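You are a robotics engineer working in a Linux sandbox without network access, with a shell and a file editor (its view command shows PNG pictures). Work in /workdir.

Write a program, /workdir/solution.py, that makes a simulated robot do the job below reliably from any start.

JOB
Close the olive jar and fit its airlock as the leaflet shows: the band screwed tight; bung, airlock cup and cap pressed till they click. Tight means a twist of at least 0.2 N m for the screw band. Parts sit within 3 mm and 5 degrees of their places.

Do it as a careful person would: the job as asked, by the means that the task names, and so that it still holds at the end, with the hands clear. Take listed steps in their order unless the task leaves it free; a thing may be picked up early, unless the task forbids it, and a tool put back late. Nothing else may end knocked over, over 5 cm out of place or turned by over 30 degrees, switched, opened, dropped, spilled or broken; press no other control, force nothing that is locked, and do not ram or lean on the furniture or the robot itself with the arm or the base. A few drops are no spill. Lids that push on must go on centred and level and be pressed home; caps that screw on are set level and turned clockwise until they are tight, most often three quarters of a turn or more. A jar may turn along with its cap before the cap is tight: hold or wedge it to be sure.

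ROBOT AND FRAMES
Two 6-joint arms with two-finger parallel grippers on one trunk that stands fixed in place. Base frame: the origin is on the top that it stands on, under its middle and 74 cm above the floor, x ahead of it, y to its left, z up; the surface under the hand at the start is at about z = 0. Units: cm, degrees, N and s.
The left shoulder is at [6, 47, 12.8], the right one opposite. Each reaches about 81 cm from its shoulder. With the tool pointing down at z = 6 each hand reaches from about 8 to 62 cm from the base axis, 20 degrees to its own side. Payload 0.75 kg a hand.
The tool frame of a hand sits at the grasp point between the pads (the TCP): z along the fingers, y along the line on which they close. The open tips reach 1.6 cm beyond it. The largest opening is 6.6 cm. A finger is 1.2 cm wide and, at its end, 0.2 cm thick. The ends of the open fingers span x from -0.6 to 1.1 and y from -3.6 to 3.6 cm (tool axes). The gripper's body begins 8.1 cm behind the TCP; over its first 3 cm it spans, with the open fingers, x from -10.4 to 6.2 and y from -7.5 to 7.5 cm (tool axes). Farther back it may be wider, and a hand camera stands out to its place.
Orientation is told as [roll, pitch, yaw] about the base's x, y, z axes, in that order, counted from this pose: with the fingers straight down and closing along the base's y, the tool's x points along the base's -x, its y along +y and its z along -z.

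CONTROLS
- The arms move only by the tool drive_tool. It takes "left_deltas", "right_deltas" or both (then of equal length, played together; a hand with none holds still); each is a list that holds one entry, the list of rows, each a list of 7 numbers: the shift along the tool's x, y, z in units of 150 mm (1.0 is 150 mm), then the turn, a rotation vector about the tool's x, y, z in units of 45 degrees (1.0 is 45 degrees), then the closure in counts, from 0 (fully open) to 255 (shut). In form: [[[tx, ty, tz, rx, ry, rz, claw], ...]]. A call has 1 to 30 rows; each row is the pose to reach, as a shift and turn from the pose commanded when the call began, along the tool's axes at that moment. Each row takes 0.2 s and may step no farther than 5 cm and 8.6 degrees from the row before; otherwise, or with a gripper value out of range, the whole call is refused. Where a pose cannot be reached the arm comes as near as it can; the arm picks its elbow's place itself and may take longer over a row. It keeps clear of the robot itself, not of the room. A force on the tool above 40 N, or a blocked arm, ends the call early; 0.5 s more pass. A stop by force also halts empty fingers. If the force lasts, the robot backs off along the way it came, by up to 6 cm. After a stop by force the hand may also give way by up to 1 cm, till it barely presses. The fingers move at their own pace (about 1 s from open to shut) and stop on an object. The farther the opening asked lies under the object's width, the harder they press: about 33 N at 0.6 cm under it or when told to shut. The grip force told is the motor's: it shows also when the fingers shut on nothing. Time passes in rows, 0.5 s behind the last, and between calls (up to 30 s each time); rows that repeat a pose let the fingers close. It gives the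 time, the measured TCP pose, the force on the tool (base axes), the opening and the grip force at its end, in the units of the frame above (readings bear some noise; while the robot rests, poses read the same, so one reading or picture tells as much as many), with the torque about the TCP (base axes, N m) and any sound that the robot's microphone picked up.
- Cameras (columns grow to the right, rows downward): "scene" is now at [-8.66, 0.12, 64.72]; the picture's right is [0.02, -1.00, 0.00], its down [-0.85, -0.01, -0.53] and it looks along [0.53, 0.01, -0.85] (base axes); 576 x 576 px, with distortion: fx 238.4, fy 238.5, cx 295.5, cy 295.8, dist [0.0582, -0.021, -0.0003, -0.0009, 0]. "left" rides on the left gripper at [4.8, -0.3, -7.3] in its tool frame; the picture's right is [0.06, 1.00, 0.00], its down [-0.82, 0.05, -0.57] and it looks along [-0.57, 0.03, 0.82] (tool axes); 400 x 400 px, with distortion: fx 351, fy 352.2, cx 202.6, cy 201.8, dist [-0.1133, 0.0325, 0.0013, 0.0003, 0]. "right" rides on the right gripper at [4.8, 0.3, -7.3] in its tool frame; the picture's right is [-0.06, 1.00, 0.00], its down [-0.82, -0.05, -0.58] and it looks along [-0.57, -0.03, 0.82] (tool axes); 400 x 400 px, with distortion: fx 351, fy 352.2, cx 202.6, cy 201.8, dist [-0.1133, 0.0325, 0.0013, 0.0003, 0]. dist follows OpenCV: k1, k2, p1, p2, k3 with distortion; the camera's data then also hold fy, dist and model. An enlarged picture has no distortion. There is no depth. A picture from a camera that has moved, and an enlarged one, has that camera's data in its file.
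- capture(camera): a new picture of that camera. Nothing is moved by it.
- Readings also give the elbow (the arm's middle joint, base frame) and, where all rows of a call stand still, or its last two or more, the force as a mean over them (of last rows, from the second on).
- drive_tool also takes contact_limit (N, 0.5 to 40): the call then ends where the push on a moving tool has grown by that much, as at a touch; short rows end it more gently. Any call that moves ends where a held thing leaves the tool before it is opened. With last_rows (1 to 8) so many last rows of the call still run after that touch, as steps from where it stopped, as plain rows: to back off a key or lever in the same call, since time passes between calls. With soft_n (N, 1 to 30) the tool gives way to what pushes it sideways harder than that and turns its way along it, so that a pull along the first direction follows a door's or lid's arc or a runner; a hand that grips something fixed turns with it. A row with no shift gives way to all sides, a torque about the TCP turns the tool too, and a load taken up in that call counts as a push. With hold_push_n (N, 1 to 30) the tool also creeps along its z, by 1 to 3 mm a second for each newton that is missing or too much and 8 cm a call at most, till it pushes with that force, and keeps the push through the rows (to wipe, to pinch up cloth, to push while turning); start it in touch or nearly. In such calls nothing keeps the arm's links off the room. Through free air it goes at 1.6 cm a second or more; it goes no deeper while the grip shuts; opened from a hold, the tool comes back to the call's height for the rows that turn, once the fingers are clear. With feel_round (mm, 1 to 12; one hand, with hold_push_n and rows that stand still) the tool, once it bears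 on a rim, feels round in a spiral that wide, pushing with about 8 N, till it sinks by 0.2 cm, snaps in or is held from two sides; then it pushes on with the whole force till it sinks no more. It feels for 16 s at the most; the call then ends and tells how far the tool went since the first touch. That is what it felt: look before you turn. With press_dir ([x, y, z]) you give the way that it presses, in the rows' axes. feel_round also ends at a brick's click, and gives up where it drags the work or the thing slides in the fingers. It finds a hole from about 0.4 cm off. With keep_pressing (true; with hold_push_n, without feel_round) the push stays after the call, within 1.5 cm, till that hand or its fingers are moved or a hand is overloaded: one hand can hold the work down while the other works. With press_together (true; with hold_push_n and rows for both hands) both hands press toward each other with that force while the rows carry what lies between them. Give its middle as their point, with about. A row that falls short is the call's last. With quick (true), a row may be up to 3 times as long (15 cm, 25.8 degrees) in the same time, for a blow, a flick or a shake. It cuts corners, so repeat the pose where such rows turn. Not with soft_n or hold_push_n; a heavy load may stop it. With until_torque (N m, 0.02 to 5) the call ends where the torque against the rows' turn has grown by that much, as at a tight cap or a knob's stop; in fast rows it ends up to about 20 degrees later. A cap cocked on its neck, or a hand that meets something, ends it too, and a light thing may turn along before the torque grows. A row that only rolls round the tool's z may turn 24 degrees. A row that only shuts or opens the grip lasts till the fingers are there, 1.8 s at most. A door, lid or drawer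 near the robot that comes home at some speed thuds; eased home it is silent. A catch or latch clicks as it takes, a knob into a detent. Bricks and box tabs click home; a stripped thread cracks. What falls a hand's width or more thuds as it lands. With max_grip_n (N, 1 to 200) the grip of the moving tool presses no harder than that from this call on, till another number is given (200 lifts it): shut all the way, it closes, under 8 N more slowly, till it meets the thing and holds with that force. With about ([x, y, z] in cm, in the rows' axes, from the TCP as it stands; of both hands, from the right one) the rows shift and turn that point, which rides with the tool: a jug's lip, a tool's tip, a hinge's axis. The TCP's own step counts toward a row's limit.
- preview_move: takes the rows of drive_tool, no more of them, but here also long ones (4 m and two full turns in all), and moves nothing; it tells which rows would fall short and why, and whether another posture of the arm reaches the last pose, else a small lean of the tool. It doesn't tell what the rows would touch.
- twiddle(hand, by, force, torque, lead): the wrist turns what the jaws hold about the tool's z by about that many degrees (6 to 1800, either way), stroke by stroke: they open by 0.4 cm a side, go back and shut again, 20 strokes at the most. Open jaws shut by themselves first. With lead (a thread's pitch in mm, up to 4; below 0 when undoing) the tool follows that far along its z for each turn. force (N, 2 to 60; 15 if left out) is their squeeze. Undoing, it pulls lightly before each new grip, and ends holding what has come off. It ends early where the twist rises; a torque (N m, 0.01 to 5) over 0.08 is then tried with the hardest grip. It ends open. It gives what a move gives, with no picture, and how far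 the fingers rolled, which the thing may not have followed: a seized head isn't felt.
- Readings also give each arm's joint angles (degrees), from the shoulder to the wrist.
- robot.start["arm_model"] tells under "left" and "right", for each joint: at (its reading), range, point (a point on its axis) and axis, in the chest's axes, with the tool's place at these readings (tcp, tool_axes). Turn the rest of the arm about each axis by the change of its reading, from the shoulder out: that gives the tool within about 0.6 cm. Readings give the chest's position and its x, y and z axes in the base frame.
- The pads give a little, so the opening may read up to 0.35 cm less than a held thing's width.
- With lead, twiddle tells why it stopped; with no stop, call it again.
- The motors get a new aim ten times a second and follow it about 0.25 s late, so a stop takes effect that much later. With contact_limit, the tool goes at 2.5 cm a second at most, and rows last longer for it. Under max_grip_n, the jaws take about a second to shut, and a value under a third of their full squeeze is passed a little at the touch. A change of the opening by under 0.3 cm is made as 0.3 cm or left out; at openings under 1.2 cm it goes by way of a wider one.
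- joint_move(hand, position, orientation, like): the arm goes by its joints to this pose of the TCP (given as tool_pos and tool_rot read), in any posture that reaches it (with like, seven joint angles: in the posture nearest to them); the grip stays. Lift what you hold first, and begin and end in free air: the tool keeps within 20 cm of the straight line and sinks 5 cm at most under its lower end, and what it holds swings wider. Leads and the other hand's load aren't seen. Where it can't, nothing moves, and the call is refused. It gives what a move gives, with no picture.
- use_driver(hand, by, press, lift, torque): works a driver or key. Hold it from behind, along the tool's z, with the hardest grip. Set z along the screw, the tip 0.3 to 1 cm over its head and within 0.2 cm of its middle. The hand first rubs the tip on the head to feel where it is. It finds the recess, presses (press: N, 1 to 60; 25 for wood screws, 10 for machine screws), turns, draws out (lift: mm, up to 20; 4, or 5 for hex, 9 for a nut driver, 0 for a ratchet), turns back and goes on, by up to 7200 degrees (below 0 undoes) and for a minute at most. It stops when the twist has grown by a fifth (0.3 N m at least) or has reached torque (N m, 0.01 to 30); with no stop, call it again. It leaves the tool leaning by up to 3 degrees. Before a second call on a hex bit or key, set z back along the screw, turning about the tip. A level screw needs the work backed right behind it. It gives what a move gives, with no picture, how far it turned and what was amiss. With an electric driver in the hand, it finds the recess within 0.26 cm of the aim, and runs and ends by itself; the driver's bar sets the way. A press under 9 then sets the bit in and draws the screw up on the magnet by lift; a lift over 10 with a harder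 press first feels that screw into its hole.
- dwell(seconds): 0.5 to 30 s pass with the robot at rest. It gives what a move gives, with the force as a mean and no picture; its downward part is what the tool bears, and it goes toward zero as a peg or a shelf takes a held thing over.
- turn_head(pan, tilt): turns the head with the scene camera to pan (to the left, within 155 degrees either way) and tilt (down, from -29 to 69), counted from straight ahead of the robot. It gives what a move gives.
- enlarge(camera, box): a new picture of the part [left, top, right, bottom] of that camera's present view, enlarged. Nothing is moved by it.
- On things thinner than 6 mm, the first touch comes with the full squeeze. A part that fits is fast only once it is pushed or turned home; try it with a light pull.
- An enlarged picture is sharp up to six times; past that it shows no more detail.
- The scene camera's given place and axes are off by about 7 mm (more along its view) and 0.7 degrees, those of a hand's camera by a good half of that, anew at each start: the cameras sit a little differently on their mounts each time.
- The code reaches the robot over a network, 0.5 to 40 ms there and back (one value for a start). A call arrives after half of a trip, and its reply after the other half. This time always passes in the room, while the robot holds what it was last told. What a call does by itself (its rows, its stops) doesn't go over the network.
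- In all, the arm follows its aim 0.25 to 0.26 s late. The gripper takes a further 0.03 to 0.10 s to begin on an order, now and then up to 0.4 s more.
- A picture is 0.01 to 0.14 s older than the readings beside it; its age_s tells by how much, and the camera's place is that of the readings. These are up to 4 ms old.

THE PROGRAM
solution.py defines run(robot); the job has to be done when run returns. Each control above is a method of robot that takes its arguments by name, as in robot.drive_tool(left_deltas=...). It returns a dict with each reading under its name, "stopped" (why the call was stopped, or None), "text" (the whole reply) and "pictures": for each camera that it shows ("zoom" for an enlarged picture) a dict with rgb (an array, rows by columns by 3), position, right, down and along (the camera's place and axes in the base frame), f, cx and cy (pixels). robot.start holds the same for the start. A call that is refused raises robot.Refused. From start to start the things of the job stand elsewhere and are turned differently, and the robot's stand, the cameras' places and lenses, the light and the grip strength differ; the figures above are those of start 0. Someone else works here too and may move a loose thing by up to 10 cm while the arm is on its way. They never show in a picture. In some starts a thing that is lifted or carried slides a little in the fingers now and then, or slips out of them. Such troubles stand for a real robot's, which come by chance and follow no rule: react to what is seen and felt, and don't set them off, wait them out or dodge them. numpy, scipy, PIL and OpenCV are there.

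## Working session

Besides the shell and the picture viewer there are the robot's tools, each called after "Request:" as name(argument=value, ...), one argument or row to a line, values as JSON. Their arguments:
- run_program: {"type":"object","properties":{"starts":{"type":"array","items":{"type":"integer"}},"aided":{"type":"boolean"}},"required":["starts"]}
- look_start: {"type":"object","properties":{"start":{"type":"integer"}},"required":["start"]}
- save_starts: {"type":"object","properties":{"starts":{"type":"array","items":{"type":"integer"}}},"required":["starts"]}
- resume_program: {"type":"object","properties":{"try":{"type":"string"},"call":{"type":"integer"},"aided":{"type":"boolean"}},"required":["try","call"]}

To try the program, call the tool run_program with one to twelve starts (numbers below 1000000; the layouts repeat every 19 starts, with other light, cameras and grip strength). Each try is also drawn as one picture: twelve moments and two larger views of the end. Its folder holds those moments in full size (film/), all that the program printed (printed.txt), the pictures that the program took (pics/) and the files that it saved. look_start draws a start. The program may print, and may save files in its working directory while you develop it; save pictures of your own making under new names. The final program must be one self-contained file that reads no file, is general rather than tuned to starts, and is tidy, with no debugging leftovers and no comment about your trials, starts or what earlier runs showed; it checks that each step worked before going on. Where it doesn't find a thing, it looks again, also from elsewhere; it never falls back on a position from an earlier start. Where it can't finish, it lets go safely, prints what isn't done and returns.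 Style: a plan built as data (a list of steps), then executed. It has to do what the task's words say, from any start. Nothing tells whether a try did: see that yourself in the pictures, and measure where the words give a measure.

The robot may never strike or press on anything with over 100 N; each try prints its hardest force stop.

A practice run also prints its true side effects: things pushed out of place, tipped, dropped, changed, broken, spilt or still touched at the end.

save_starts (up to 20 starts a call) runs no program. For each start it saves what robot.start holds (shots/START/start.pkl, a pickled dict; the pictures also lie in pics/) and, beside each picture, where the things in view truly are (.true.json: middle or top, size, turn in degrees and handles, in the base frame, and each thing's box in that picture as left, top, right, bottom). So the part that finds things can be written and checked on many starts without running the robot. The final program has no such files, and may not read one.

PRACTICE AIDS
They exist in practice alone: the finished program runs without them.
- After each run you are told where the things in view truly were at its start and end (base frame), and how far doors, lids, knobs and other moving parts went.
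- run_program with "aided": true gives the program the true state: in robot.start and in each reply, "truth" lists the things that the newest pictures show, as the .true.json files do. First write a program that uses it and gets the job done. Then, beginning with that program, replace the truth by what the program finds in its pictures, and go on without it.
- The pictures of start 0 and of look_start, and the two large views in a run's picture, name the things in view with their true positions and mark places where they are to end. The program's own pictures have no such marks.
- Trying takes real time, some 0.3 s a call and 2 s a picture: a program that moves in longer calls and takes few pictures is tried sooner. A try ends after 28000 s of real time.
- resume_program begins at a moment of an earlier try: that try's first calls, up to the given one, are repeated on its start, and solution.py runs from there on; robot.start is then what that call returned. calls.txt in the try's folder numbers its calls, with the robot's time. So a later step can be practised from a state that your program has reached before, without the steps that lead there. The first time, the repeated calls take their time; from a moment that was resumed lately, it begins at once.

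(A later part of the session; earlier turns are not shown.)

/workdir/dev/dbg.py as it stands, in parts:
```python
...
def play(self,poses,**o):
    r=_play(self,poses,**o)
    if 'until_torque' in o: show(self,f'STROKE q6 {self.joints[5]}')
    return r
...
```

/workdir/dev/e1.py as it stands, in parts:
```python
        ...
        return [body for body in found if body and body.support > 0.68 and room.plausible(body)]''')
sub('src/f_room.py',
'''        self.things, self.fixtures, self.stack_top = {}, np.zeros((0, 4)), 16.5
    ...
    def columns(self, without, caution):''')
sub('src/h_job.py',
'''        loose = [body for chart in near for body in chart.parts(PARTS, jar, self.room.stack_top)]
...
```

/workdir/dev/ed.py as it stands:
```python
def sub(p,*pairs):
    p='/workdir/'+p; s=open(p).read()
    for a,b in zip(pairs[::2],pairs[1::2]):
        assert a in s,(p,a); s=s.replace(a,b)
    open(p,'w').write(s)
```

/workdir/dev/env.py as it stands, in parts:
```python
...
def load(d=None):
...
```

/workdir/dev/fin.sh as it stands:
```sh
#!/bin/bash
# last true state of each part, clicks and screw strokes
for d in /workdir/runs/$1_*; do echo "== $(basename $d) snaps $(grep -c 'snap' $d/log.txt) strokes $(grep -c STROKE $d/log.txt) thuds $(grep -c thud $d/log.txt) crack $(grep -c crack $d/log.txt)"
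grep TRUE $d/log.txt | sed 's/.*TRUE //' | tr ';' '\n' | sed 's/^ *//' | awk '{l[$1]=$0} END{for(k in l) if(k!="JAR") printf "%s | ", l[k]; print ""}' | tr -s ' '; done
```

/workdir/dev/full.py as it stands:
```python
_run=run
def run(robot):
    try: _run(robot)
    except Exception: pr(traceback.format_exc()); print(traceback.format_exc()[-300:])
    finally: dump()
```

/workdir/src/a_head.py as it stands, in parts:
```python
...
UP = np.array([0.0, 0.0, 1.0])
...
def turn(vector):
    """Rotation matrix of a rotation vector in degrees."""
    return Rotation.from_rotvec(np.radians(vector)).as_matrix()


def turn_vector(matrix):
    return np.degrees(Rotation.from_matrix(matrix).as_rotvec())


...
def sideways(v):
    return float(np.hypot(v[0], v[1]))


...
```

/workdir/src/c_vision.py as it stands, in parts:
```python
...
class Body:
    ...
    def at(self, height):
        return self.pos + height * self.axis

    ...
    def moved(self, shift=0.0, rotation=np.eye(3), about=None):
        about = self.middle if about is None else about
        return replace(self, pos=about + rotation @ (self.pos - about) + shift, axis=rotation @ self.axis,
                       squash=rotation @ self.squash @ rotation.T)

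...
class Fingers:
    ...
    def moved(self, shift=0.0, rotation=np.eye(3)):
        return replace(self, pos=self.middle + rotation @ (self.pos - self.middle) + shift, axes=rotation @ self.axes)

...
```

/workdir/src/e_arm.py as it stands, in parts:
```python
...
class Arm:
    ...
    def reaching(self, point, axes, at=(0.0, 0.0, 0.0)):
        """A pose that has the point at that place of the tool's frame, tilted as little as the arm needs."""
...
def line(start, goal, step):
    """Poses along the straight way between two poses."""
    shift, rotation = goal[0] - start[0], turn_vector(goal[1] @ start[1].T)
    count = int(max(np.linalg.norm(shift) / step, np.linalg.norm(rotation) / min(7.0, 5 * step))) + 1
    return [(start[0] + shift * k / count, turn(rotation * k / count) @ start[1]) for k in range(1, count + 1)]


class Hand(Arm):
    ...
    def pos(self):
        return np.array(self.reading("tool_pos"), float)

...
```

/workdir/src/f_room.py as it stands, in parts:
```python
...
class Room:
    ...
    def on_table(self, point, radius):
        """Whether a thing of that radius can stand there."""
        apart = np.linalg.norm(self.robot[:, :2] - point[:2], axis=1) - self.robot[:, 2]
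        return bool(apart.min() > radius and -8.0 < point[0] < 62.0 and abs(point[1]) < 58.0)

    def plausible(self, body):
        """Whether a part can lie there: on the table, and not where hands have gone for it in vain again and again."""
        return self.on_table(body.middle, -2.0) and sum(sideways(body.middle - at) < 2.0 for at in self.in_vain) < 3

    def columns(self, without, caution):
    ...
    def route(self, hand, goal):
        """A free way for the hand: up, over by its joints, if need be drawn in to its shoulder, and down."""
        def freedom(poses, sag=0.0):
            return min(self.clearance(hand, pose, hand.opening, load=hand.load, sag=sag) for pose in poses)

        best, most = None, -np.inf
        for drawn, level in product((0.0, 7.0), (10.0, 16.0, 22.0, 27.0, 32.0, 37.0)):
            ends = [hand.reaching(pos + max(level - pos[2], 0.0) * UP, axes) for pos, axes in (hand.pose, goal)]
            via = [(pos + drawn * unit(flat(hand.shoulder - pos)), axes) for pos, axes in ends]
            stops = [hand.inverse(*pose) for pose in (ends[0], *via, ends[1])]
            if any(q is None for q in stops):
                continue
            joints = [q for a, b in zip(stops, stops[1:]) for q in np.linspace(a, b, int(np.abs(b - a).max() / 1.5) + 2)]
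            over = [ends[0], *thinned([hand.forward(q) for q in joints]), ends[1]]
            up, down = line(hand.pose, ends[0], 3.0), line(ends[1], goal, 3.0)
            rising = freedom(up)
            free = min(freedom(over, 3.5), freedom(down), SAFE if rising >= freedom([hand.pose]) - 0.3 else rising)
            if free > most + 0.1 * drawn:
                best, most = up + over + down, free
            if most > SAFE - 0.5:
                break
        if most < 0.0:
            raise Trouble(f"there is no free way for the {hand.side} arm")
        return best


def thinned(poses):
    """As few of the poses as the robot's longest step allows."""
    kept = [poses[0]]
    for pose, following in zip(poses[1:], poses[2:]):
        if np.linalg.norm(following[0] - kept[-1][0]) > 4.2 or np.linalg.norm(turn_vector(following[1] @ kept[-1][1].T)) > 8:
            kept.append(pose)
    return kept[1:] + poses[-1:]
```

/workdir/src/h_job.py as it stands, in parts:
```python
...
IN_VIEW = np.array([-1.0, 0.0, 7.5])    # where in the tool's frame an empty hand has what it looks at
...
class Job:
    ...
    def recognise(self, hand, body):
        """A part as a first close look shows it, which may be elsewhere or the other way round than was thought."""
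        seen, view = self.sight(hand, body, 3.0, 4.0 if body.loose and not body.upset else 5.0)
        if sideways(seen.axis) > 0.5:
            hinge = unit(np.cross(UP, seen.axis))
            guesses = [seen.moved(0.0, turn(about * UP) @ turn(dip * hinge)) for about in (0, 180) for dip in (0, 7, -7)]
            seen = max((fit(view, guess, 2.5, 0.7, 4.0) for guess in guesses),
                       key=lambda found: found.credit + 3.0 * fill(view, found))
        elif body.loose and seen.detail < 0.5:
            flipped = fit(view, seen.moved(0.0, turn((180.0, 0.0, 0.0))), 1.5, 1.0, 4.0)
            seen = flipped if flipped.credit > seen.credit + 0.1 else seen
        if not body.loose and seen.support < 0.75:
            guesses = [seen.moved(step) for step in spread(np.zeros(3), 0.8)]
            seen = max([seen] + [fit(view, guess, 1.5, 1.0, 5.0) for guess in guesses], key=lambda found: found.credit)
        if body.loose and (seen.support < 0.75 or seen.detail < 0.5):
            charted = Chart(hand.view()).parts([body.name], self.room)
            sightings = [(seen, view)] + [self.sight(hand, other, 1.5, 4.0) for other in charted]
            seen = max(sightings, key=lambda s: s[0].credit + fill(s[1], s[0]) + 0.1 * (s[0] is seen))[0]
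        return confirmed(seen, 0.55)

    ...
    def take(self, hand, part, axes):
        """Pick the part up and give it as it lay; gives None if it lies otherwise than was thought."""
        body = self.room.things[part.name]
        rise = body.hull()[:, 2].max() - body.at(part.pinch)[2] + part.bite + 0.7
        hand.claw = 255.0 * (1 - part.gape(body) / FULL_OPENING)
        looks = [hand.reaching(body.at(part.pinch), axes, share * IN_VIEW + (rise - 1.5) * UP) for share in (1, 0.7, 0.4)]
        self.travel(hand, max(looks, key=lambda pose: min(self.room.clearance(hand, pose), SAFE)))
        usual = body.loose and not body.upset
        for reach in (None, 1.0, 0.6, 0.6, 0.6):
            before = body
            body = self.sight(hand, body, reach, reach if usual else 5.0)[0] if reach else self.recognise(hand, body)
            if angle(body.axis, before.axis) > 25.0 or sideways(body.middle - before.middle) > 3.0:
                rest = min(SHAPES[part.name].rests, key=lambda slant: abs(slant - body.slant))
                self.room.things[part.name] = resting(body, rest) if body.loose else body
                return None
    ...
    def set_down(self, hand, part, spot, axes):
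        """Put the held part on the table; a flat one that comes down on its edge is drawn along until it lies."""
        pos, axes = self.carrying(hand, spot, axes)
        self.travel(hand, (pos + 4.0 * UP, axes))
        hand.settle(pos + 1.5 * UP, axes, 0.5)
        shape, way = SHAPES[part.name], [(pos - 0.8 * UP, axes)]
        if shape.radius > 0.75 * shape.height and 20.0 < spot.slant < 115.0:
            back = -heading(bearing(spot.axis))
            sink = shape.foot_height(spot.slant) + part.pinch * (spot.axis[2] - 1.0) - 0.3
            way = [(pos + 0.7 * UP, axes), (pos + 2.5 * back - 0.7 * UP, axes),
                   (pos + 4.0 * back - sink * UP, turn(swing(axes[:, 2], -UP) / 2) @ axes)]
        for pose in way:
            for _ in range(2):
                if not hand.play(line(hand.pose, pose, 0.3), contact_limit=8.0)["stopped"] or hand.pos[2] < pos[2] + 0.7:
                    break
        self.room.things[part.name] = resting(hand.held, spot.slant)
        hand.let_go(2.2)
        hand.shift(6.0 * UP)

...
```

```bash
cd /workdir/dev; cat > e2.py <<'E'
from ed import sub
sub('src/f_room.py',
'''        return self.on_table(body.middle, -2.0) and sum(sideways(body.middle - at) < 2.0 for at in self.in_vain) < 3
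''','''        visits = sum(sideways(body.middle - place) < 2.0 for place in self.in_vain)
        return self.on_table(body.middle, -2.0) and visits < 3
''',
'''            joints = [q for a, b in zip(stops, stops[1:]) for q in np.linspace(a, b, int(np.abs(b - a).max() / 1.5) + 2)]
''','''            joints = np.vstack([np.linspace(a, b, int(max(abs(b - a)) / 1.5) + 2) for a, b in zip(stops, stops[1:])])
''',
'''    for pose, following in zip(poses[1:], poses[2:]):
        if np.linalg.norm(following[0] - kept[-1][0]) > 4.2 or np.linalg.norm(turn_vector(following[1] @ kept[-1][1].T)) > 8:
''','''    for pose, (pos, axes) in zip(poses[1:], poses[2:]):
        if np.linalg.norm(pos - kept[-1][0]) > 4.2 or np.linalg.norm(turn_vector(axes @ kept[-1][1].T)) > 8.0:
''')
sub('src/h_job.py',
'''            guesses = [seen.moved(0.0, turn(about * UP) @ turn(dip * hinge)) for about in (0, 180) for dip in (0, 7, -7)]
''','''            guesses = [seen.moved(0.0, turn(end * UP) @ turn(dip * hinge)) for end in (0, 180) for dip in (0, 7, -7)]
''',
'''        looks = [hand.reaching(body.at(part.pinch), axes, share * IN_VIEW + (rise - 1.5) * UP) for share in (1, 0.7, 0.4)]
''','''        looks = [hand.reaching(body.at(part.pinch), axes, far * IN_VIEW + (rise - 1.5) * UP) for far in (1, 0.7, 0.4)]
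''',
'''                if not hand.play(line(hand.pose, pose, 0.3), contact_limit=8.0)["stopped"] or hand.pos[2] < pos[2] + 0.7:
                    break
''','''                stopped = hand.play(line(hand.pose, pose, 0.3), contact_limit=8.0)["stopped"]
                if not stopped or hand.pos[2] < pos[2] + 0.7:
                    break
''')
E
PYTHONPATH=. python3 e2.py; cd ..; awk 'length>120{print FILENAME": "FNR": "length}' src/*.py; dev/mk.sh full.py; python3 -m pyflakes src/*.py 2>/dev/null | head -3; cat src/[a-y]_*.py > /tmp/final.py; python3 -m pyflakes /tmp/final.py; python3 -m pycodestyle --max-line-length=120 /tmp/final.py | head; grep -n "midjob" dev/dbg.py
```

```text
99:def midjob(robot,upto):
python3.13: No module named pyflakes
python3.13: No module named pycodestyle
```

Request:
run_program(
  starts=[50,51,52,53,54,55,56,57,58,59,60,61],
  aided=true,
)

```text
start 50: the program ran to its end; ended at 838 s after 469 calls; force stops 0; side effects: none; picture: runs/052_start50/film.png
truly, at the start (base frame, cm): olive jar middle [17.8, -7.1, 8.3], turned 103.0 degrees; stoneware weight middle [37.3, 16.2, 1.3], turned 114.0 degrees; rubber seal middle [19.3, 27.6, 0.4], turned -94.0 degrees; lid with a hole middle [24.3, 7.6, 1.1], turned 14.0 degrees; airlock float middle [24.6, -32.5, 1.7], turned -137.0 degrees; screw band middle [32.4, 28.3, 0.9], turned -179.0 degrees; rubber bung middle [29.8, 17.8, 1.3], turned 160.0 degrees; airlock cup middle [46.5, -13.2, 1.8], turned -154.0 degrees; airlock cap middle [43.2, -2.9, 0.6], turned 141.0 degrees; airlock holder middle [35.5, -11.0, 1.1], turned -90.0 degrees; leaflet middle [61.5, 22.4, 13.3], turned -84.0 degrees
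truly, at the end (base frame, cm): olive jar middle [17.8, -7.3, 8.3], turned 102.0 degrees; lid with a hole middle [17.8, -7.4, 17.2], turned 1.0 degrees; screw band middle [17.8, -7.3, 16.2], turned 154.0 degrees; airlock cup middle [17.8, -7.4, 21.4], turned -15.0 degrees; airlock cap middle [17.8, -7.4, 24.6], turned 162.0 degrees; airlock holder middle [35.5, -11.0, 1.1], turned -90.0 degrees
done

start 51: the program ran to its end; ended at 1502 s after 512 calls; force stops 0; side effects: none; picture: runs/052_start51/film.png
truly, at the start (base frame, cm): olive jar middle [41.7, 5.1, 8.3], turned 17.0 degrees; stoneware weight middle [19.9, -7.4, 1.3], turned 83.0 degrees; rubber seal middle [41.8, 19.4, 0.4], turned -33.0 degrees; lid with a hole middle [26.1, 1.3, 1.1], turned 16.0 degrees; airlock float middle [35.9, -22.2, 1.7], turned -161.0 degrees; screw band middle [31.1, 40.0, 0.9], turned -33.0 degrees; rubber bung middle [54.0, -20.7, 1.3], turned -98.0 degrees; airlock cup middle [26.4, 15.6, 1.8], turned 99.0 degrees; airlock cap middle [16.1, -23.5, 0.6], turned -17.0 degrees; airlock holder middle [35.5, -11.0, 1.1], turned -90.0 degrees
truly, at the end (base frame, cm): olive jar middle [47.6, -0.4, 8.3], turned 21.0 degrees; stoneware weight middle [10.5, 25.2, 1.3], turned 94.0 degrees; rubber seal middle [41.8, 19.4, 0.4], turned -33.0 degrees; lid with a hole middle [26.1, 1.3, 1.1], turned 16.0 degrees; airlock float middle [35.9, -22.2, 1.7], turned -161.0 degrees; screw band middle [31.1, 40.0, 0.9], turned -33.0 degrees; rubber bung middle [54.0, -20.7, 1.3], turned -98.0 degrees; airlock cup middle [26.4, 15.6, 1.8], turned 99.0 degrees; airlock cap middle [16.1, -23.5, 0.6], turned -17.0 degrees; leaflet middle [61.6,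 30.4, 13.3], turned -92.0 degrees
put weight: the place of the weight is not to be seen
put weight: the right arm does not reach its goal
put weight: the left arm does not reach its goal
put weight: no hand can reach the place of the weight
put weight: no hand can reach the place of the weight
put weight: no hand can reach the place of the weight
put weight: no hand can reach the place of the weight
put weight: no hand can reach the place of the weight
put weight: no hand can reach the place of the weight
put weight: the weight is nowhere to be seen
put weight: no hand can reach the place of the weight
put weight: no hand can reach the place of the weight
put weight: no hand can reach the place of the weight
put weight: no hand can reach the place of the weight
put weight: no hand can reach the place of the weight
put weight: no hand can reach the place of the weight
put weight: the weight is nowhere to be seen
put weight: no hand can reach the place of the weight
put weight: no hand can reach the place of the weight
put weight: no hand can reach the place of the weight
put weight: no hand can reach the place of the weight
put weight: no hand can reach the place of the weight
put weight: no hand can reach the place of the weight
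put weight: the weight is nowhere to be seen
not done: put weight, put seal, flatten seal, put lid, put band, screw band, put bung, click bung, put cup, click cup, put float, centre float, put cap, click cap

start 52: the program ran to its end; ended at 879 s after 490 calls; force stops 0; side effects: none; picture: runs/052_start52/film.png
truly, at the start (base frame, cm): olive jar middle [21.8, 5.1, 8.3], turned -43.0 degrees; stoneware weight middle [43.2, 28.3, 1.3], turned -103.0 degrees; rubber seal middle [4.0, 32.7, 0.4], turned 42.0 degrees; lid with a hole middle [8.6, 10.5, 1.1], turned 178.0 degrees; airlock float middle [27.5, -23.7, 1.7], turned 172.0 degrees; screw band middle [43.7, 12.1, 0.9], turned 83.0 degrees; rubber bung middle [35.5, 0.1, 1.3], turned -24.0 degrees; airlock cup middle [48.6, -7.1, 1.8], turned 79.0 degrees; airlock cap middle [14.0, -16.6, 0.6], turned 103.0 degrees; airlock holder middle [30.5, -11.0, 1.1], turned -90.0 degrees; leaflet middle [60.6, 23.7, 13.3], turned -87.0 degrees
truly, at the end (base frame, cm): olive jar middle [21.8, 5.1, 8.3], turned -43.0 degrees; lid with a hole middle [21.8, 5.1, 17.2], turned 170.0 degrees; airlock float middle [21.7, 5.1, 22.1], turned 24.0 degrees; screw band middle [21.8, 5.1, 16.2], turned -116.0 degrees; rubber bung middle [21.8, 5.1, 18.4], turned 46.0 degrees; airlock cup middle [21.8, 5.1, 21.4], turned -93.0 degrees; airlock cap middle [21.8, 5.1, 24.6], turned 126.0 degrees; leaflet middle [60.6, 23.7, 13.3], turned -87.0 degrees
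done

start 53: the program ran to its end; ended at 929 s after 493 calls; force stops 0; side effects: none; picture: runs/052_start53/film.png
truly, at the start (base frame, cm): olive jar middle [30.4, -3.0, 8.3], turned -150.0 degrees; stoneware weight middle [17.9, 6.8, 1.3], turned 53.0 degrees; rubber seal middle [31.3, 9.9, 0.4], turned -83.0 degrees; lid with a hole middle [48.5, -15.5, 1.1], turned 140.0 degrees; airlock float middle [19.7, -14.2, 1.7], turned -104.0 degrees; screw band middle [15.2, 19.0, 0.9], turned 57.0 degrees; rubber bung middle [42.8, 6.6, 1.3], turned 146.0 degrees; airlock cup middle [28.8, -42.5, 1.8], turned -51.0 degrees; airlock cap middle [12.4, -11.8, 0.6], turned 42.0 degrees; airlock holder middle [35.5, -21.0, 1.1], turned -90.0 degrees; leaflet middle [67.1, 17.5, 13.3], turned -83.0 degrees
truly, at the end (base frame, cm): olive jar middle [30.4, -3.1, 8.3], turned -151.0 degrees; stoneware weight middle [30.3, -3.2, 14.4], turned 5.0 degrees; lid with a hole middle [30.3, -3.1, 17.2], turned 164.0 degrees; screw band middle [30.4, -3.1, 16.2], turned 80.0 degrees; rubber bung middle [30.3, -3.1, 18.4], turned -180.0 degrees; airlock cup middle [30.3, -3.1, 21.4], turned -144.0 degrees; airlock cap middle [30.3, -3.1, 24.6], turned 21.0 degrees; airlock holder middle [35.5, -21.0, 1.1], turned -90.0 degrees
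done

start 54: the program ran to its end; ended at 914 s after 473 calls; force stops 0; side effects: none; picture: runs/052_start54/film.png
truly, at the start (base frame, cm): olive jar middle [25.4, 5.2, 8.3], turned -68.0 degrees; stoneware weight middle [9.1, -7.2, 1.3], turned 123.0 degrees; rubber seal middle [21.9, 27.1, 0.4], turned -94.0 degrees; lid with a hole middle [39.3, 4.2, 1.1], turned 176.0 degrees; airlock float middle [26.3, -7.4, 1.7], turned -73.0 degrees; screw band middle [32.9, 35.1, 0.9], turned -68.0 degrees; rubber bung middle [9.8, 4.2, 1.3], turned 146.0 degrees; airlock cup middle [18.8, -18.3, 1.8], turned 115.0 degrees; airlock cap middle [28.9, -39.8, 0.6], turned -92.0 degrees; airlock holder middle [30.5, -16.0, 1.1], turned -90.0 degrees; leaflet middle [58.8, 28.1, 13.3], turned -81.0 degrees
truly, at the end (base frame, cm): olive jar middle [25.4, 5.2, 8.3], turned -68.0 degrees; stoneware weight middle [25.3, 5.2, 14.4], turned -125.0 degrees; rubber seal middle [25.3, 5.3, 16.3], turned -66.0 degrees; lid with a hole middle [25.4, 5.2, 17.2], turned 162.0 degrees; airlock float middle [25.4, 5.1, 22.1], turned 128.0 degrees; screw band middle [25.4, 5.2, 16.2], turned 78.0 degrees; rubber bung middle [25.4, 5.2, 18.4], turned -171.0 degrees; airlock cup middle [25.4, 5.2, 21.4], turned -138.0 degrees; airlock cap middle [25.4, 5.2, 24.6], turned 111.0 degrees; leaflet middle [58.8, 28.1, 13.3], turned -81.0 degrees; airlock holder middle [30.5, -16.0, 1.1], turned -90.0 degrees
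put seal: the left hand has lost what it held
put lid: the lid is not where it was expected
done

start 55: the program ran to its end; ended at 824 s after 444 calls; force stops 0; side effects: none; picture: runs/052_start55/film.png
truly, at the start (base frame, cm): olive jar middle [20.8, 10.0, 8.3], turned -83.0 degrees; stoneware weight middle [0.7, 9.9, 1.3], turned -145.0 degrees; rubber seal middle [20.4, 34.2, 0.4], turned 13.0 degrees; lid with a hole middle [44.3, 16.4, 1.1], turned -162.0 degrees; airlock float middle [27.7, -16.1, 1.7], turned 170.0 degrees; screw band middle [34.2, 12.5, 0.9], turned 12.0 degrees; rubber bung middle [42.8, 4.8, 1.3], turned 128.0 degrees; airlock cup middle [14.9, -13.7, 1.8], turned -88.0 degrees; airlock cap middle [34.5, 2.6, 0.6], turned -92.0 degrees; airlock holder middle [30.5, -6.0, 1.1], turned -90.0 degrees; leaflet middle [41.0, 52.0, 13.3], turned -104.0 degrees
truly, at the end (base frame, cm): olive jar middle [20.8, 10.1, 8.3], turned -83.0 degrees; stoneware weight middle [20.8, 10.1, 14.4], turned -69.0 degrees; rubber seal middle [20.7, 10.1, 16.3], turned 151.0 degrees; lid with a hole middle [20.7, 10.1, 17.2], turned 163.0 degrees; screw band middle [20.8, 10.1, 16.2], turned 126.0 degrees; rubber bung middle [20.7, 10.1, 18.4], turned 111.0 degrees; airlock cup middle [20.7, 10.1, 21.4], turned -96.0 degrees; airlock cap middle [20.7, 10.1, 24.6], turned 4.0 degrees; leaflet middle [41.0, 52.0, 13.3], turned -104.0 degrees
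done

start 56: the program ran to its end; ended at 918 s after 492 calls; force stops 0; side effects: none; picture: runs/052_start56/film.png
truly, at the start (base frame, cm): olive jar middle [23.5, 8.9, 8.3], turned -70.0 degrees; stoneware weight middle [35.7, 3.2, 1.3], turned 142.0 degrees; rubber seal middle [24.8, 24.4, 0.4], turned 44.0 degrees; lid with a hole middle [20.5, 43.9, 1.1], turned 96.0 degrees; airlock float middle [50.3, -15.1, 1.7], turned 168.0 degrees; screw band middle [33.1, 35.6, 0.9], turned 3.0 degrees; rubber bung middle [14.9, -22.6, 1.3], turned 126.0 degrees; airlock cup middle [35.6, 19.1, 1.8], turned 167.0 degrees; airlock cap middle [43.4, -16.1, 0.6], turned 16.0 degrees; airlock holder middle [30.5, -6.0, 1.1], turned -90.0 degrees; leaflet middle [55.3, 41.2, 13.3], turned -81.0 degrees
truly, at the end (base frame, cm): olive jar middle [23.5, 8.9, 8.3], turned -69.0 degrees; rubber seal middle [23.5, 9.0, 16.3], turned 30.0 degrees; lid with a hole middle [23.4, 9.0, 17.2], turned -33.0 degrees; screw band middle [23.5, 8.9, 16.2], turned 133.0 degrees; rubber bung middle [23.4, 9.0, 18.4], turned -40.0 degrees; airlock cup middle [23.4, 9.0, 21.4], turned 116.0 degrees; airlock cap middle [23.4, 9.0, 24.6], turned 72.0 degrees; leaflet middle [55.3, 41.2, 13.3], turned -81.0 degrees
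put bung: the right arm does not reach its goal
done

start 57: the program ran to its end; ended at 816 s after 407 calls; force stops 0; side effects: none; picture: runs/052_start57/film.png
truly, at the start (base frame, cm): olive jar middle [35.8, -1.9, 8.3], turned -153.0 degrees; stoneware weight middle [14.0, -5.2, 1.3], turned -83.0 degrees; rubber seal middle [15.7, 34.1, 0.4], turned 129.0 degrees; lid with a hole middle [29.0, 13.6, 1.1], turned -144.0 degrees; airlock float middle [21.8, 1.8, 1.7], turned -37.0 degrees; screw band middle [36.6, 23.0, 0.9], turned -67.0 degrees; rubber bung middle [25.8, -24.7, 1.3], turned -91.0 degrees; airlock cup middle [19.2, -13.6, 1.8], turned -100.0 degrees; airlock cap middle [26.1, -31.3, 0.6], turned 84.0 degrees; airlock holder middle [30.5, -16.0, 1.1], turned -90.0 degrees; leaflet middle [55.2, 33.4, 13.3], turned -97.0 degrees
truly, at the end (base frame, cm): olive jar middle [35.9, -2.1, 8.3], turned -155.0 degrees; stoneware weight middle [35.9, -1.9, 14.4], turned -95.0 degrees; lid with a hole middle [35.9, -2.1, 17.2], turned -154.0 degrees; screw band middle [35.9, -2.1, 16.2], turned 79.0 degrees; rubber bung middle [35.9, -2.1, 18.4], turned -90.0 degrees; airlock cup middle [35.9, -2.1, 21.4], turned -124.0 degrees; airlock cap middle [35.9, -2.1, 24.6], turned -39.0 degrees; leaflet middle [55.2, 33.4, 13.3], turned -97.0 degrees; airlock holder middle [30.5, -16.0, 1.1], turned -90.0 degrees
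put weight: the weight is not where it was expected
screw band: the right arm does not reach its goal
done

start 58: the program ran to its end; ended at 1087 s after 539 calls; force stops 0; side effects: none; picture: runs/052_start58/film.png
truly, at the start (base frame, cm): olive jar middle [28.0, 5.3, 8.3], turned -153.0 degrees; stoneware weight middle [41.1, 17.2, 1.3], turned -14.0 degrees; rubber seal middle [14.6, 14.7, 0.4], turned 10.0 degrees; lid with a hole middle [20.1, 35.6, 1.1], turned -76.0 degrees; airlock float middle [31.3, -20.0, 1.7], turned 24.0 degrees; screw band middle [35.9, 27.4, 0.9], turned -48.0 degrees; rubber bung middle [16.6, -4.5, 1.3], turned 22.0 degrees; airlock cup middle [42.1, -32.5, 1.8], turned -156.0 degrees; airlock cap middle [40.7, 1.5, 0.6], turned 9.0 degrees; airlock holder middle [35.5, -11.0, 1.1], turned -90.0 degrees; leaflet middle [56.6, 26.9, 13.3], turned -90.0 degrees
truly, at the end (base frame, cm): olive jar middle [27.2, 5.8, 8.3], turned -161.0 degrees; lid with a hole middle [27.1, 5.8, 17.2], turned -104.0 degrees; screw band middle [27.2, 5.8, 16.2], turned 81.0 degrees; rubber bung middle [27.1, 5.8, 18.4], turned -1.0 degrees; airlock cup middle [27.1, 5.8, 21.4], turned -64.0 degrees; airlock cap middle [27.1, 5.8, 24.7], turned -35.0 degrees; leaflet middle [56.6, 26.9, 13.3], turned -90.0 degrees
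put lid: the lid does not go into its place
put cup: the cup is not where it was expected
put cup: the right hand has lost what it held
done

start 59: the program ran to its end; ended at 884 s after 467 calls; force stops 1, the hardest at 40 N; side effects: none; picture: runs/052_start59/film.png
truly, at the start (base frame, cm): olive jar middle [28.8, -4.4, 8.3], turned -92.0 degrees; stoneware weight middle [10.5, 6.9, 1.3], turned 84.0 degrees; rubber seal middle [19.1, 23.4, 0.4], turned -59.0 degrees; lid with a hole middle [43.6, 2.6, 1.1], turned 43.0 degrees; airlock float middle [29.1, -16.4, 1.7], turned -14.0 degrees; screw band middle [32.6, 16.7, 0.9], turned 0.0 degrees; rubber bung middle [46.8, -14.0, 1.3], turned 47.0 degrees; airlock cup middle [21.3, 5.3, 1.8], turned -85.0 degrees; airlock cap middle [17.5, -9.9, 0.6], turned 17.0 degrees; airlock holder middle [35.5, -21.0, 1.1], turned -90.0 degrees; leaflet middle [61.9, 25.5, 13.3], turned -89.0 degrees
truly, at the end (base frame, cm): olive jar middle [28.8, -5.0, 8.3], turned -100.0 degrees; stoneware weight middle [28.7, -5.0, 14.4], turned -23.0 degrees; lid with a hole middle [28.7, -4.9, 17.2], turned 12.0 degrees; screw band middle [28.8, -5.0, 16.2], turned 128.0 degrees; rubber bung middle [28.7, -4.9, 18.4], turned 77.0 degrees; airlock cup middle [28.7, -4.9, 21.4], turned -118.0 degrees; airlock cap middle [28.7, -4.9, 24.6], turned 7.0 degrees; airlock holder middle [35.5, -21.0, 1.1], turned -90.0 degrees; leaflet middle [61.9, 25.5, 13.3], turned -89.0 degrees
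put float: the right hand has lost what it held
done

start 60: the program ran to its end; ended at 752 s after 406 calls; force stops 0; side effects: none; picture: runs/052_start60/film.png
truly, at the start (base frame, cm): olive jar middle [30.0, 2.2, 8.3], turned 95.0 degrees; stoneware weight middle [27.4, 18.5, 1.3], turned -40.0 degrees; rubber seal middle [18.6, 24.5, 0.4], turned 110.0 degrees; lid with a hole middle [10.9, 8.9, 1.1], turned 177.0 degrees; airlock float middle [17.8, 3.7, 1.7], turned -43.0 degrees; screw band middle [22.5, 35.8, 0.9], turned -10.0 degrees; rubber bung middle [23.0, -27.5, 1.3], turned 99.0 degrees; airlock cup middle [7.6, -15.1, 1.8], turned 94.0 degrees; airlock cap middle [23.4, -20.8, 0.6], turned -115.0 degrees; airlock holder middle [20.5, -11.0, 1.1], turned -90.0 degrees; leaflet middle [47.2, 36.8, 13.3], turned -103.0 degrees
truly, at the end (base frame, cm): olive jar middle [30.0, 2.3, 8.3], turned 95.0 degrees; stoneware weight middle [29.9, 2.2, 14.4], turned -65.0 degrees; lid with a hole middle [29.9, 2.3, 17.2], turned -162.0 degrees; screw band middle [30.0, 2.3, 16.2], turned -104.0 degrees; rubber bung middle [29.9, 2.3, 18.4], turned 109.0 degrees; airlock cup middle [29.9, 2.3, 21.4], turned -97.0 degrees; airlock cap middle [29.9, 2.3, 24.6], turned 159.0 degrees; leaflet middle [47.2, 36.8, 13.3], turned -103.0 degrees
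done

start 61: the program ran to its end; ended at 1149 s after 600 calls; force stops 0; side effects: none; picture: runs/052_start61/film.png
truly, at the start (base frame, cm): olive jar middle [24.5, 10.4, 8.3], turned 9.0 degrees; stoneware weight middle [24.0, 27.7, 1.3], turned 175.0 degrees; rubber seal middle [9.1, 25.2, 0.4], turned -80.0 degrees; lid with a hole middle [38.2, 8.8, 1.1], turned 15.0 degrees; airlock float middle [13.2, -20.2, 1.7], turned -71.0 degrees; screw band middle [28.1, 36.6, 0.9], turned 87.0 degrees; rubber bung middle [15.6, -10.1, 1.3], turned 3.0 degrees; airlock cup middle [35.4, -18.6, 1.8], turned -22.0 degrees; airlock cap middle [23.2, -32.5, 0.6], turned 102.0 degrees; airlock holder middle [30.5, -6.0, 1.1], turned -90.0 degrees; leaflet middle [56.2, 28.3, 13.3], turned -91.0 degrees
truly, at the end (base frame, cm): olive jar middle [24.5, 10.5, 8.3], turned 8.0 degrees; stoneware weight middle [24.5, 10.6, 14.4], turned 154.0 degrees; lid with a hole middle [24.5, 10.5, 17.2], turned -112.0 degrees; screw band middle [24.5, 10.5, 16.2], turned -139.0 degrees; rubber bung middle [24.5, 10.5, 18.4], turned 12.0 degrees; airlock cup middle [24.5, 10.5, 21.4], turned -47.0 degrees; airlock cap middle [24.5, 10.5, 24.6], turned 99.0 degrees; leaflet middle [56.2, 28.3, 13.3], turned -91.0 degrees
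put seal: the left hand has lost what it held
put seal: the left hand has lost what it held
put cup: the right hand has lost what it held
done
```

```bash
cd /workdir; dev/fin.sh 052; head -70 runs/052_start51/log.txt | cut -c1-220
```

```text
== 052_start50 snaps 3 strokes 7 thuds 0 crack 0
bung [ 0. -0.1 18.4] tilt 0 | cap [ 0.1 -0.1 24.7] tilt 0 | weight [-0.1 0.2 14.4] tilt 0 | lid [ 0. -0.1 17.2] tilt 0 | cup [ 0. -0.1 21.4] tilt 0 | band [ 0. 0. 16.2] tilt 0 yaw 154.0 | seal [ 0. 0.1 16.3] tilt 0 | float [ 0. 0.1 22.1] tilt 0 | 
== 052_start51 snaps 0 strokes 0 thuds 0 crack 0
weight [-5.7 1.5 24.2] tilt 7 | 
== 052_start52 snaps 3 strokes 7 thuds 0 crack 0
bung [ 0. 0. 18.4] tilt 0 | cap [ 0. 0. 24.7] tilt 0 | weight [ 0. 0.2 14.4] tilt 0 | lid [ 0. 0. 17.2] tilt 0 | cup [ 0. 0. 21.4] tilt 0 | band [ 0. 0. 16.2] tilt 0 yaw -116.0 | seal [ 0. 0. 16.3] tilt 0 | float [-0.1 0. 22.1] tilt 0 | 
== 052_start53 snaps 3 strokes 7 thuds 0 crack 0
bung [-0.1 0. 18.4] tilt 0 | cap [-0.2 0. 24.7] tilt 0 | weight [-0.1 -0.1 14.4] tilt 0 | lid [-0.1 0. 17.2] tilt 0 | cup [-0.1 0. 21.4] tilt 0 | band [ 0. 0. 16.2] tilt 0 yaw 80.0 | seal [ 0. 0. 16.3] tilt 0 | float [-0.1 0.1 22.1] tilt 0 | 
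== 052_start54 snaps 3 strokes 7 thuds 1 crack 0
bung [ 0. 0. 18.4] tilt 0 | cap [ 0. -0.1 24.7] tilt 0 | weight [-0.1 0. 14.4] tilt 0 | lid [ 0. 0. 17.2] tilt 0 | cup [ 0. 0. 21.4] tilt 0 | band [ 0. 0. 16.2] tilt 0 yaw 78.0 | seal [-0.1 0.1 16.3] tilt 0 | float [ 0. -0.1 22.1] tilt 0 | 
== 052_start55 snaps 3 strokes 7 thuds 0 crack 0
bung [-0.1 0. 18.4] tilt 0 | cap [-0.2 0. 24.7] tilt 0 | weight [ 0. 0. 14.4] tilt 0 | lid [-0.1 0. 17.2] tilt 0 | cup [-0.1 0. 21.4] tilt 0 | band [ 0. 0. 16.2] tilt 0 yaw 126.0 | seal [-0.1 0. 16.3] tilt 0 | float [-0.1 0. 22.1] tilt 0 | 
== 052_start56 snaps 3 strokes 7 thuds 0 crack 0
bung [-0.1 0.1 18.4] tilt 0 | cap [-0.1 0.1 24.7] tilt 0 | weight [ 0. -0.1 14.4] tilt 0 | lid [-0.1 0.1 17.2] tilt 0 | cup [-0.1 0.1 21.4] tilt 0 | band [ 0. 0. 16.2] tilt 0 yaw 133.0 | seal [ 0. 0.1 16.3] tilt 0 | float [-0.1 0.1 22.1] tilt 0 | 
== 052_start57 snaps 3 strokes 9 thuds 0 crack 0
bung [ 0. 0. 18.4] tilt 0 | cap [ 0. 0. 24.7] tilt 0 | weight [ 0. 0.2 14.4] tilt 0 | lid [ 0. 0. 17.2] tilt 0 | cup [ 0. 0. 21.4] tilt 0 | band [ 0. 0. 16.2] tilt 0 yaw 79.0 | seal [ 0. 0. 16.3] tilt 0 | float [ 0.1 0.1 22.1] tilt 0 | 
== 052_start58 snaps 3 strokes 7 thuds 0 crack 0
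bung [-0.1 0. 18.4] tilt 0 | cap [-0.1 0. 24.7] tilt 0 | weight [ 0. 0.2 14.4] tilt 0 | lid [-0.1 0. 17.2] tilt 0 | cup [-0.1 0. 21.4] tilt 0 | band [ 0. 0. 16.2] tilt 0 yaw 81.0 | seal [-0.1 0.1 16.3] tilt 0 | float [-0.2 0.1 22.1] tilt 0 | 
== 052_start59 snaps 3 strokes 7 thuds 0 crack 0
bung [-0.1 0.1 18.4] tilt 0 | cap [-0.1 0.1 24.7] tilt 0 | weight [-0.1 0. 14.4] tilt 0 | lid [-0.1 0.1 17.2] tilt 0 | cup [-0.1 0.1 21.4] tilt 0 | band [ 0. 0. 16.2] tilt 0 yaw 128.0 | seal [-0.1 0. 16.3] tilt 0 | float [-0.1 0.2 22.1] tilt 0 | 
== 052_start60 snaps 3 strokes 7 thuds 0 crack 0
bung [-0.1 0. 18.4] tilt 0 | cap [-0.2 0. 24.7] tilt 0 | weight [-0.1 -0.1 14.4] tilt 0 | lid [-0.1 0. 17.2] tilt 0 | cup [-0.1 0. 21.4] tilt 0 | band [ 0. 0. 16.2] tilt 0 yaw -104.0 | seal [ 0. 0. 16.3] tilt 0 | float [-0.1 -0.1 22.1] tilt 0 | 
== 052_start61 snaps 3 strokes 7 thuds 1 crack 0
bung [ 0. 0. 18.4] tilt 0 | cap [ 0. 0.1 24.7] tilt 0 | weight [ 0. 0.1 14.4] tilt 0 | lid [ 0. 0. 17.2] tilt 0 | cup [ 0. 0.1 21.4] tilt 0 | band [ 0. 0. 16.2] tilt 0 yaw -139.0 | seal [ 0. 0.1 16.3] tilt 0 | float [ 0.1 -0.1 22.1] tilt 0 | 
[0 0] start_afresh 0
[3 7]    TRUE JAR [41.7, 5.1, 8.3, 17.0, 0]
[6 7] SURVEY jar[41.31  4.71]s0:0.87 float[ 35.52 -22.56]s0:0.99 bung[ 53.41 -21.  ]s0:0.97 lid[25.75  0.92]s0:0.97 cap[ 15.86 -24.05]s0:0.95 band[30.64 39.66]s0:0.95 weight[19.57 -7.82]s0:0.93 cup[26.11 15.24]s90:0.93 s
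[7 7]   fit#3 fingers moved [-0.22  0.08 -0.11] turn  at [27.91 43.29 31.61] sup 0.99  
[8 7]   fit#4 fingers moved [-0.32  0.31 -0.02] turn  at [ 27.92 -42.86  31.82] sup 0.96  
[8 7] put weight
[8 7] take left weight
[10 30]    TRUE JAR [47.6, -0.4, 8.3, 21.0, 0]
[10 30]   fit#5 weight moved [ 0.07 -0.63  0.58] turn [-0.92 -0.44  0.  ] at [19.65 -8.47  0.58] sup 0.94 fill 0.92 
[12 33]   fit#6 weight moved [ 0.07 -0.02  0.05] turn [-0.01 -0.12 -0.  ] at [19.66 -8.35  0.56] sup 0.95 fill 0.92 
[16 37]   fit#7 weight moved [-0.09 -0.05  0.03] turn [-0.34 -0.06  0.  ] at [19.45 -7.71  2.71] sup 0.90 fill 0.96 
[16 37] approach left weight
[18 42]    TRUE weight [-10.7   5.6  25.2] tilt 1
[18 42]   fit#8 weight moved [-0.01  0.01 -0.02] turn [-0.02 -0.01  0.  ] at [37.08  4.58 24.28] sup 0.98 fill 0.90 
[18 42]   fit#9 jar moved [ 3.46 -1.57  0.32] turn [-0.33 -1.34  0.  ] at [45.16  3.04  0.32] sup 0.46 fill 0.46 rel [-7.51  1.4   0.01]
[20 45]    TRUE weight [-6.  10.3 25.8] tilt 1
[20 45]   fit#10 weight moved [-0.01  0.01 -0.03] turn [-0.02  0.17 -0.  ] at [41.81  9.33 24.89] sup 0.99 fill 0.96 
[20 45]   fit#11 jar moved [ 1.73  1.95 -0.94] turn [ 0.49 -0.44  0.  ] at [43.16  6.8  -0.94] sup 0.46 fill 0.26 rel [-1.16  2.75  0.  ]
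[22 48]    TRUE weight [-10.1   4.5  24.1] tilt 1
[22 48]   fit#12 weight moved [-0.02 -0.03  0.02] turn [ 0.08 -0.09  0.  ] at [37.74  3.45 23.23] sup 0.96 fill 0.92 
[22 48]   fit#13 jar moved [ 3.45 -1.9   0.07] turn [-0.13 -0.14  0.  ] at [44.8   2.78  0.07] sup 0.42 fill 0.45 rel [-7.    0.62  0.  ]
[24 52]    TRUE weight [-4.6  8.9 23.2] tilt 1
[24 52]   fit#14 weight moved [0.   0.01 0.01] turn [-0.1   0.11 -0.  ] at [43.24  7.9  22.33] sup 1.00 fill 0.97 
[24 52]   fit#15 jar moved [ 1.44  2.01 -0.19] turn [ 1.53 -0.19  0.  ] at [42.8   7.16 -0.18] sup 0.40 fill 0.27 rel [0.5  1.35 0.01]
[24 52] TROUBLE the place of the weight is not to be seen
[24 52] start_afresh 0
[26 55] set_down left weight
[30 67] STOP stopped in row 7 (left hand): the force on the tool changed by as much as was asked; the commanded pose now lies on the row's line, as far along as the tool got
[38 79] SURVEY jar[47.84 -0.64]s0:0.90 float[ 35.53 -22.56]s0:0.98 bung[ 53.43 -21.  ]s0:0.97 lid[25.75  0.92]s0:0.97 cap[ 15.86 -24.06]s0:0.95 band[30.65 39.66]s0:0.94 cup[26.1  15.24]s90:0.92 weight[10.16 24.66]s0:0.92
[38 79] put weight
[38 79] relay
[38 79] take left weight
[40 106]   fit#19 weight moved [ 0.05 -0.68  0.11] turn [-0.11  0.48  0.  ] at [10.21 23.97  0.11] sup 0.94 fill 0.95 
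[42 108]   fit#20 weight moved [ 0.02 -0.04  0.  ] turn [-0.03 -0.02  0.  ] at [10.31 23.95  0.11] sup 0.97 fill 0.95 
[44 110]   fit#21 weight moved [-0.01  0.01 -0.  ] turn [-0.01 -0.05  0.  ] at [10.3  23.96  0.11] sup 0.97 fill 0.95 
[48 114]   fit#22 weight moved [-0.07 -0.02  0.03] turn [-0.18 -0.03  0.  ] at [10.14 24.45  4.08] sup 0.83 fill 0.94 
[48 114] set_down left weight
[51 120] STOP stopped in row 7 (left hand): the force on the tool changed by as much as was asked; the commanded pose now lies on the row's line, as far along as the tool got
[53 123] take right weight
[56 134]   fit#23 weight moved [ 0.43  0.85 -0.4 ] turn [-1.93 -1.39  0.  ] at [10.48 15.83 -0.4 ] sup 0.83 fill 0.88 
[58 137]   fit#24 weight moved [0.08 0.07 0.04] turn [ 0.04 -0.07 -0.  ] at [10.35 16.19 -0.15] sup 0.92 fill 0.88 
[62 141]   fit#25 weight moved [-0.14 -0.06  0.02] turn [-0.11  0.23 -0.01] at [10.1  15.49  1.94] sup 0.94 fill 0.89 
[62 141] approach right weight
[64 146]    TRUE weight [-0.8 -6.5 24.5] tilt 9
[64 146]   fit#26 weight moved [ 0.07 -0.    0.03] turn [-0.14 -0.02 -0.01] at [47.52 -6.47 23.05] sup 0.95 fill 0.94 
[64 146]   fit#27 jar moved [ 0.44  0.35 -0.05] turn [ 1.52 -1.08  0.  ] at [48.59  0.14 -0.04] sup 0.64 fill 1.00 rel [-0.64 -6.    0.01]
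[64 146] align right weight
[64 146] TROUBLE the right arm does not reach its goal
[64 146] start_afresh 0
[66 149] set_down right weight
[69 157] STOP stopped in row 8 (right hand): the force on the tool changed by as much as was asked; the commanded pose now lies on the row's line, as far along as the tool got
[76 163] SURVEY jar[47.55 -0.42]s0:0.95 float[ 35.53 -22.56]s0:0.98 bung[ 53.43 -21.  ]s0:0.97 lid[25.75  0.92]s0:0.97 weight[ 44.38 -35.73]s0:0.96 cap[ 15.86 -24.05]s0:0.96 band[30.65 39.66]s0:0.95 cup[26.11 15.24]s90:0
[76 163] put weight
[76 163] relay
[76 163] take right weight
[78 191]   fit#31 weight moved [ 0.89 -0.01 -0.13] turn [-1.55  0.79  0.  ] at [ 45.25 -35.77  -0.13] sup 1.00 fill 0.96 
[80 194]   fit#32 weight moved [0.01 0.03 0.08] turn [0.15 0.02 0.  ] at [ 45.42 -35.42  -0.01] sup 1.00 fill 0.96 
[84 198]   fit#33 weight moved [ 0.01 -0.01  0.03] turn [-0.06 -0.05  0.  ] at [ 44.82 -35.69   3.15] sup 0.92 fill 0.95 
[84 198] set_down right weight
[87 207] STOP stopped in row 8 (right hand): the force on the tool changed by as much as was asked; the commanded pose now lies on the row's line, as far along as the tool got
[89 210] take left weight
[92 220]   fit#34 weight moved [-1.17 -1.02  0.64] turn [ 0.18 -0.5   0.  ] at [ 13.94 -11.02   0.64] sup 0.96 fill 0.91 
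[94 223]   fit#35 weight moved [ 0.09 -0.04 -0.02] turn [-0.01  0.05  0.  ] at [ 13.95 -11.09   0.64] sup 0.96 fill 0.92 
[98 227]   fit#36 weight moved [-0.08 -0.02  0.05] turn [-0.06 -0.2  -0.01] at [ 13.85 -10.42   2.76] sup 0.93 fill 0.95 
[98 227] approach left weight
[100 232]    TRUE weight [-5.7  1.5 24.2] tilt 7
[100 232]   fit#37 weight moved [-0.01 -0.04 -0.  ] turn [ 0.05  0.17 -0.01] at [42.12  0.4  23.53] sup 0.93 fill 0.94 
[100 232]   fit#38 jar moved [ 0.16 -0.59  0.61] turn [ 0.34 -0.69  0.  ] at [47.91 -0.92  0.62] sup 0.81 fill 1.00 rel [-5.52  1.46  0.  ]
[100 232] align left weight
[100 232] TROUBLE the left arm does not reach its goal
```

```bash
cd /workdir; python3 - <<'E'
import re,glob,numpy as np
for d in sorted(glob.glob('runs/0[2-5]*_start*')):
    try: L=open(d+'/log.txt').read()
    except: continue
    J=[(m.group(1),np.array(eval(m.group(2)))) for m in re.finditer(r'\[(\d+ \d+)\].*JAR (\[[^\]]*\])',L)]
    for (t0,a),(t1,b) in zip(J,J[1:]):
        if np.hypot(*(b-a)[:2])>2: print(d,t1,a[:2],b[:2],'dist',np.hypot(*(b-a)[:2]).round(1))
E
python3 - <<'E'
import json,numpy as np
for s in range(19):
    T={t['name']:t for t in json.load(open(f'/workdir/shots/{s}/pics/000_scene.true.json'))['things']}
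    j=T['olive jar']['centre']; print(s,j[:2],round(min(np.hypot(j[0]-6,j[1]-y) for y in(47,-47)),1),T['olive jar'].keys() if s==0 else '')
E
```

```text
runs/023_start0 330 691 [35.8 -2.2] [37.4 -5. ] dist 3.2
runs/023_start7 209 396 [39.7  2.9] [37.9  1.8] dist 2.1
runs/052_start51 10 30 [41.7  5.1] [47.6 -0.4] dist 8.1
0 [35.8, -1.9] 54.1 dict_keys(['name', 'centre', 'size', 'yaw', 'tilt', 'foot_top_z', 'box'])
1 [28.0, 5.3] 47.1 
2 [28.8, -4.4] 48.3 
3 [30.0, 2.2] 50.8 
4 [24.5, 10.4] 41.0 
5 [16.9, 6.6] 41.8 
6 [23.5, 3.2] 47.2 
7 [40.8, 3.8] 55.5 
8 [27.6, -8.0] 44.6 
9 [30.5, 10.1] 44.3 
10 [19.6, -4.5] 44.6 
11 [27.9, -6.1] 46.4 
12 [17.8, -7.1] 41.6 
13 [41.7, 5.1] 55.0 
14 [21.8, 5.1] 44.8 
15 [30.4, -3.0] 50.3 
16 [25.4, 5.2] 46.1 
17 [20.8, 10.0] 39.9 
18 [23.5, 8.9] 41.9 
```

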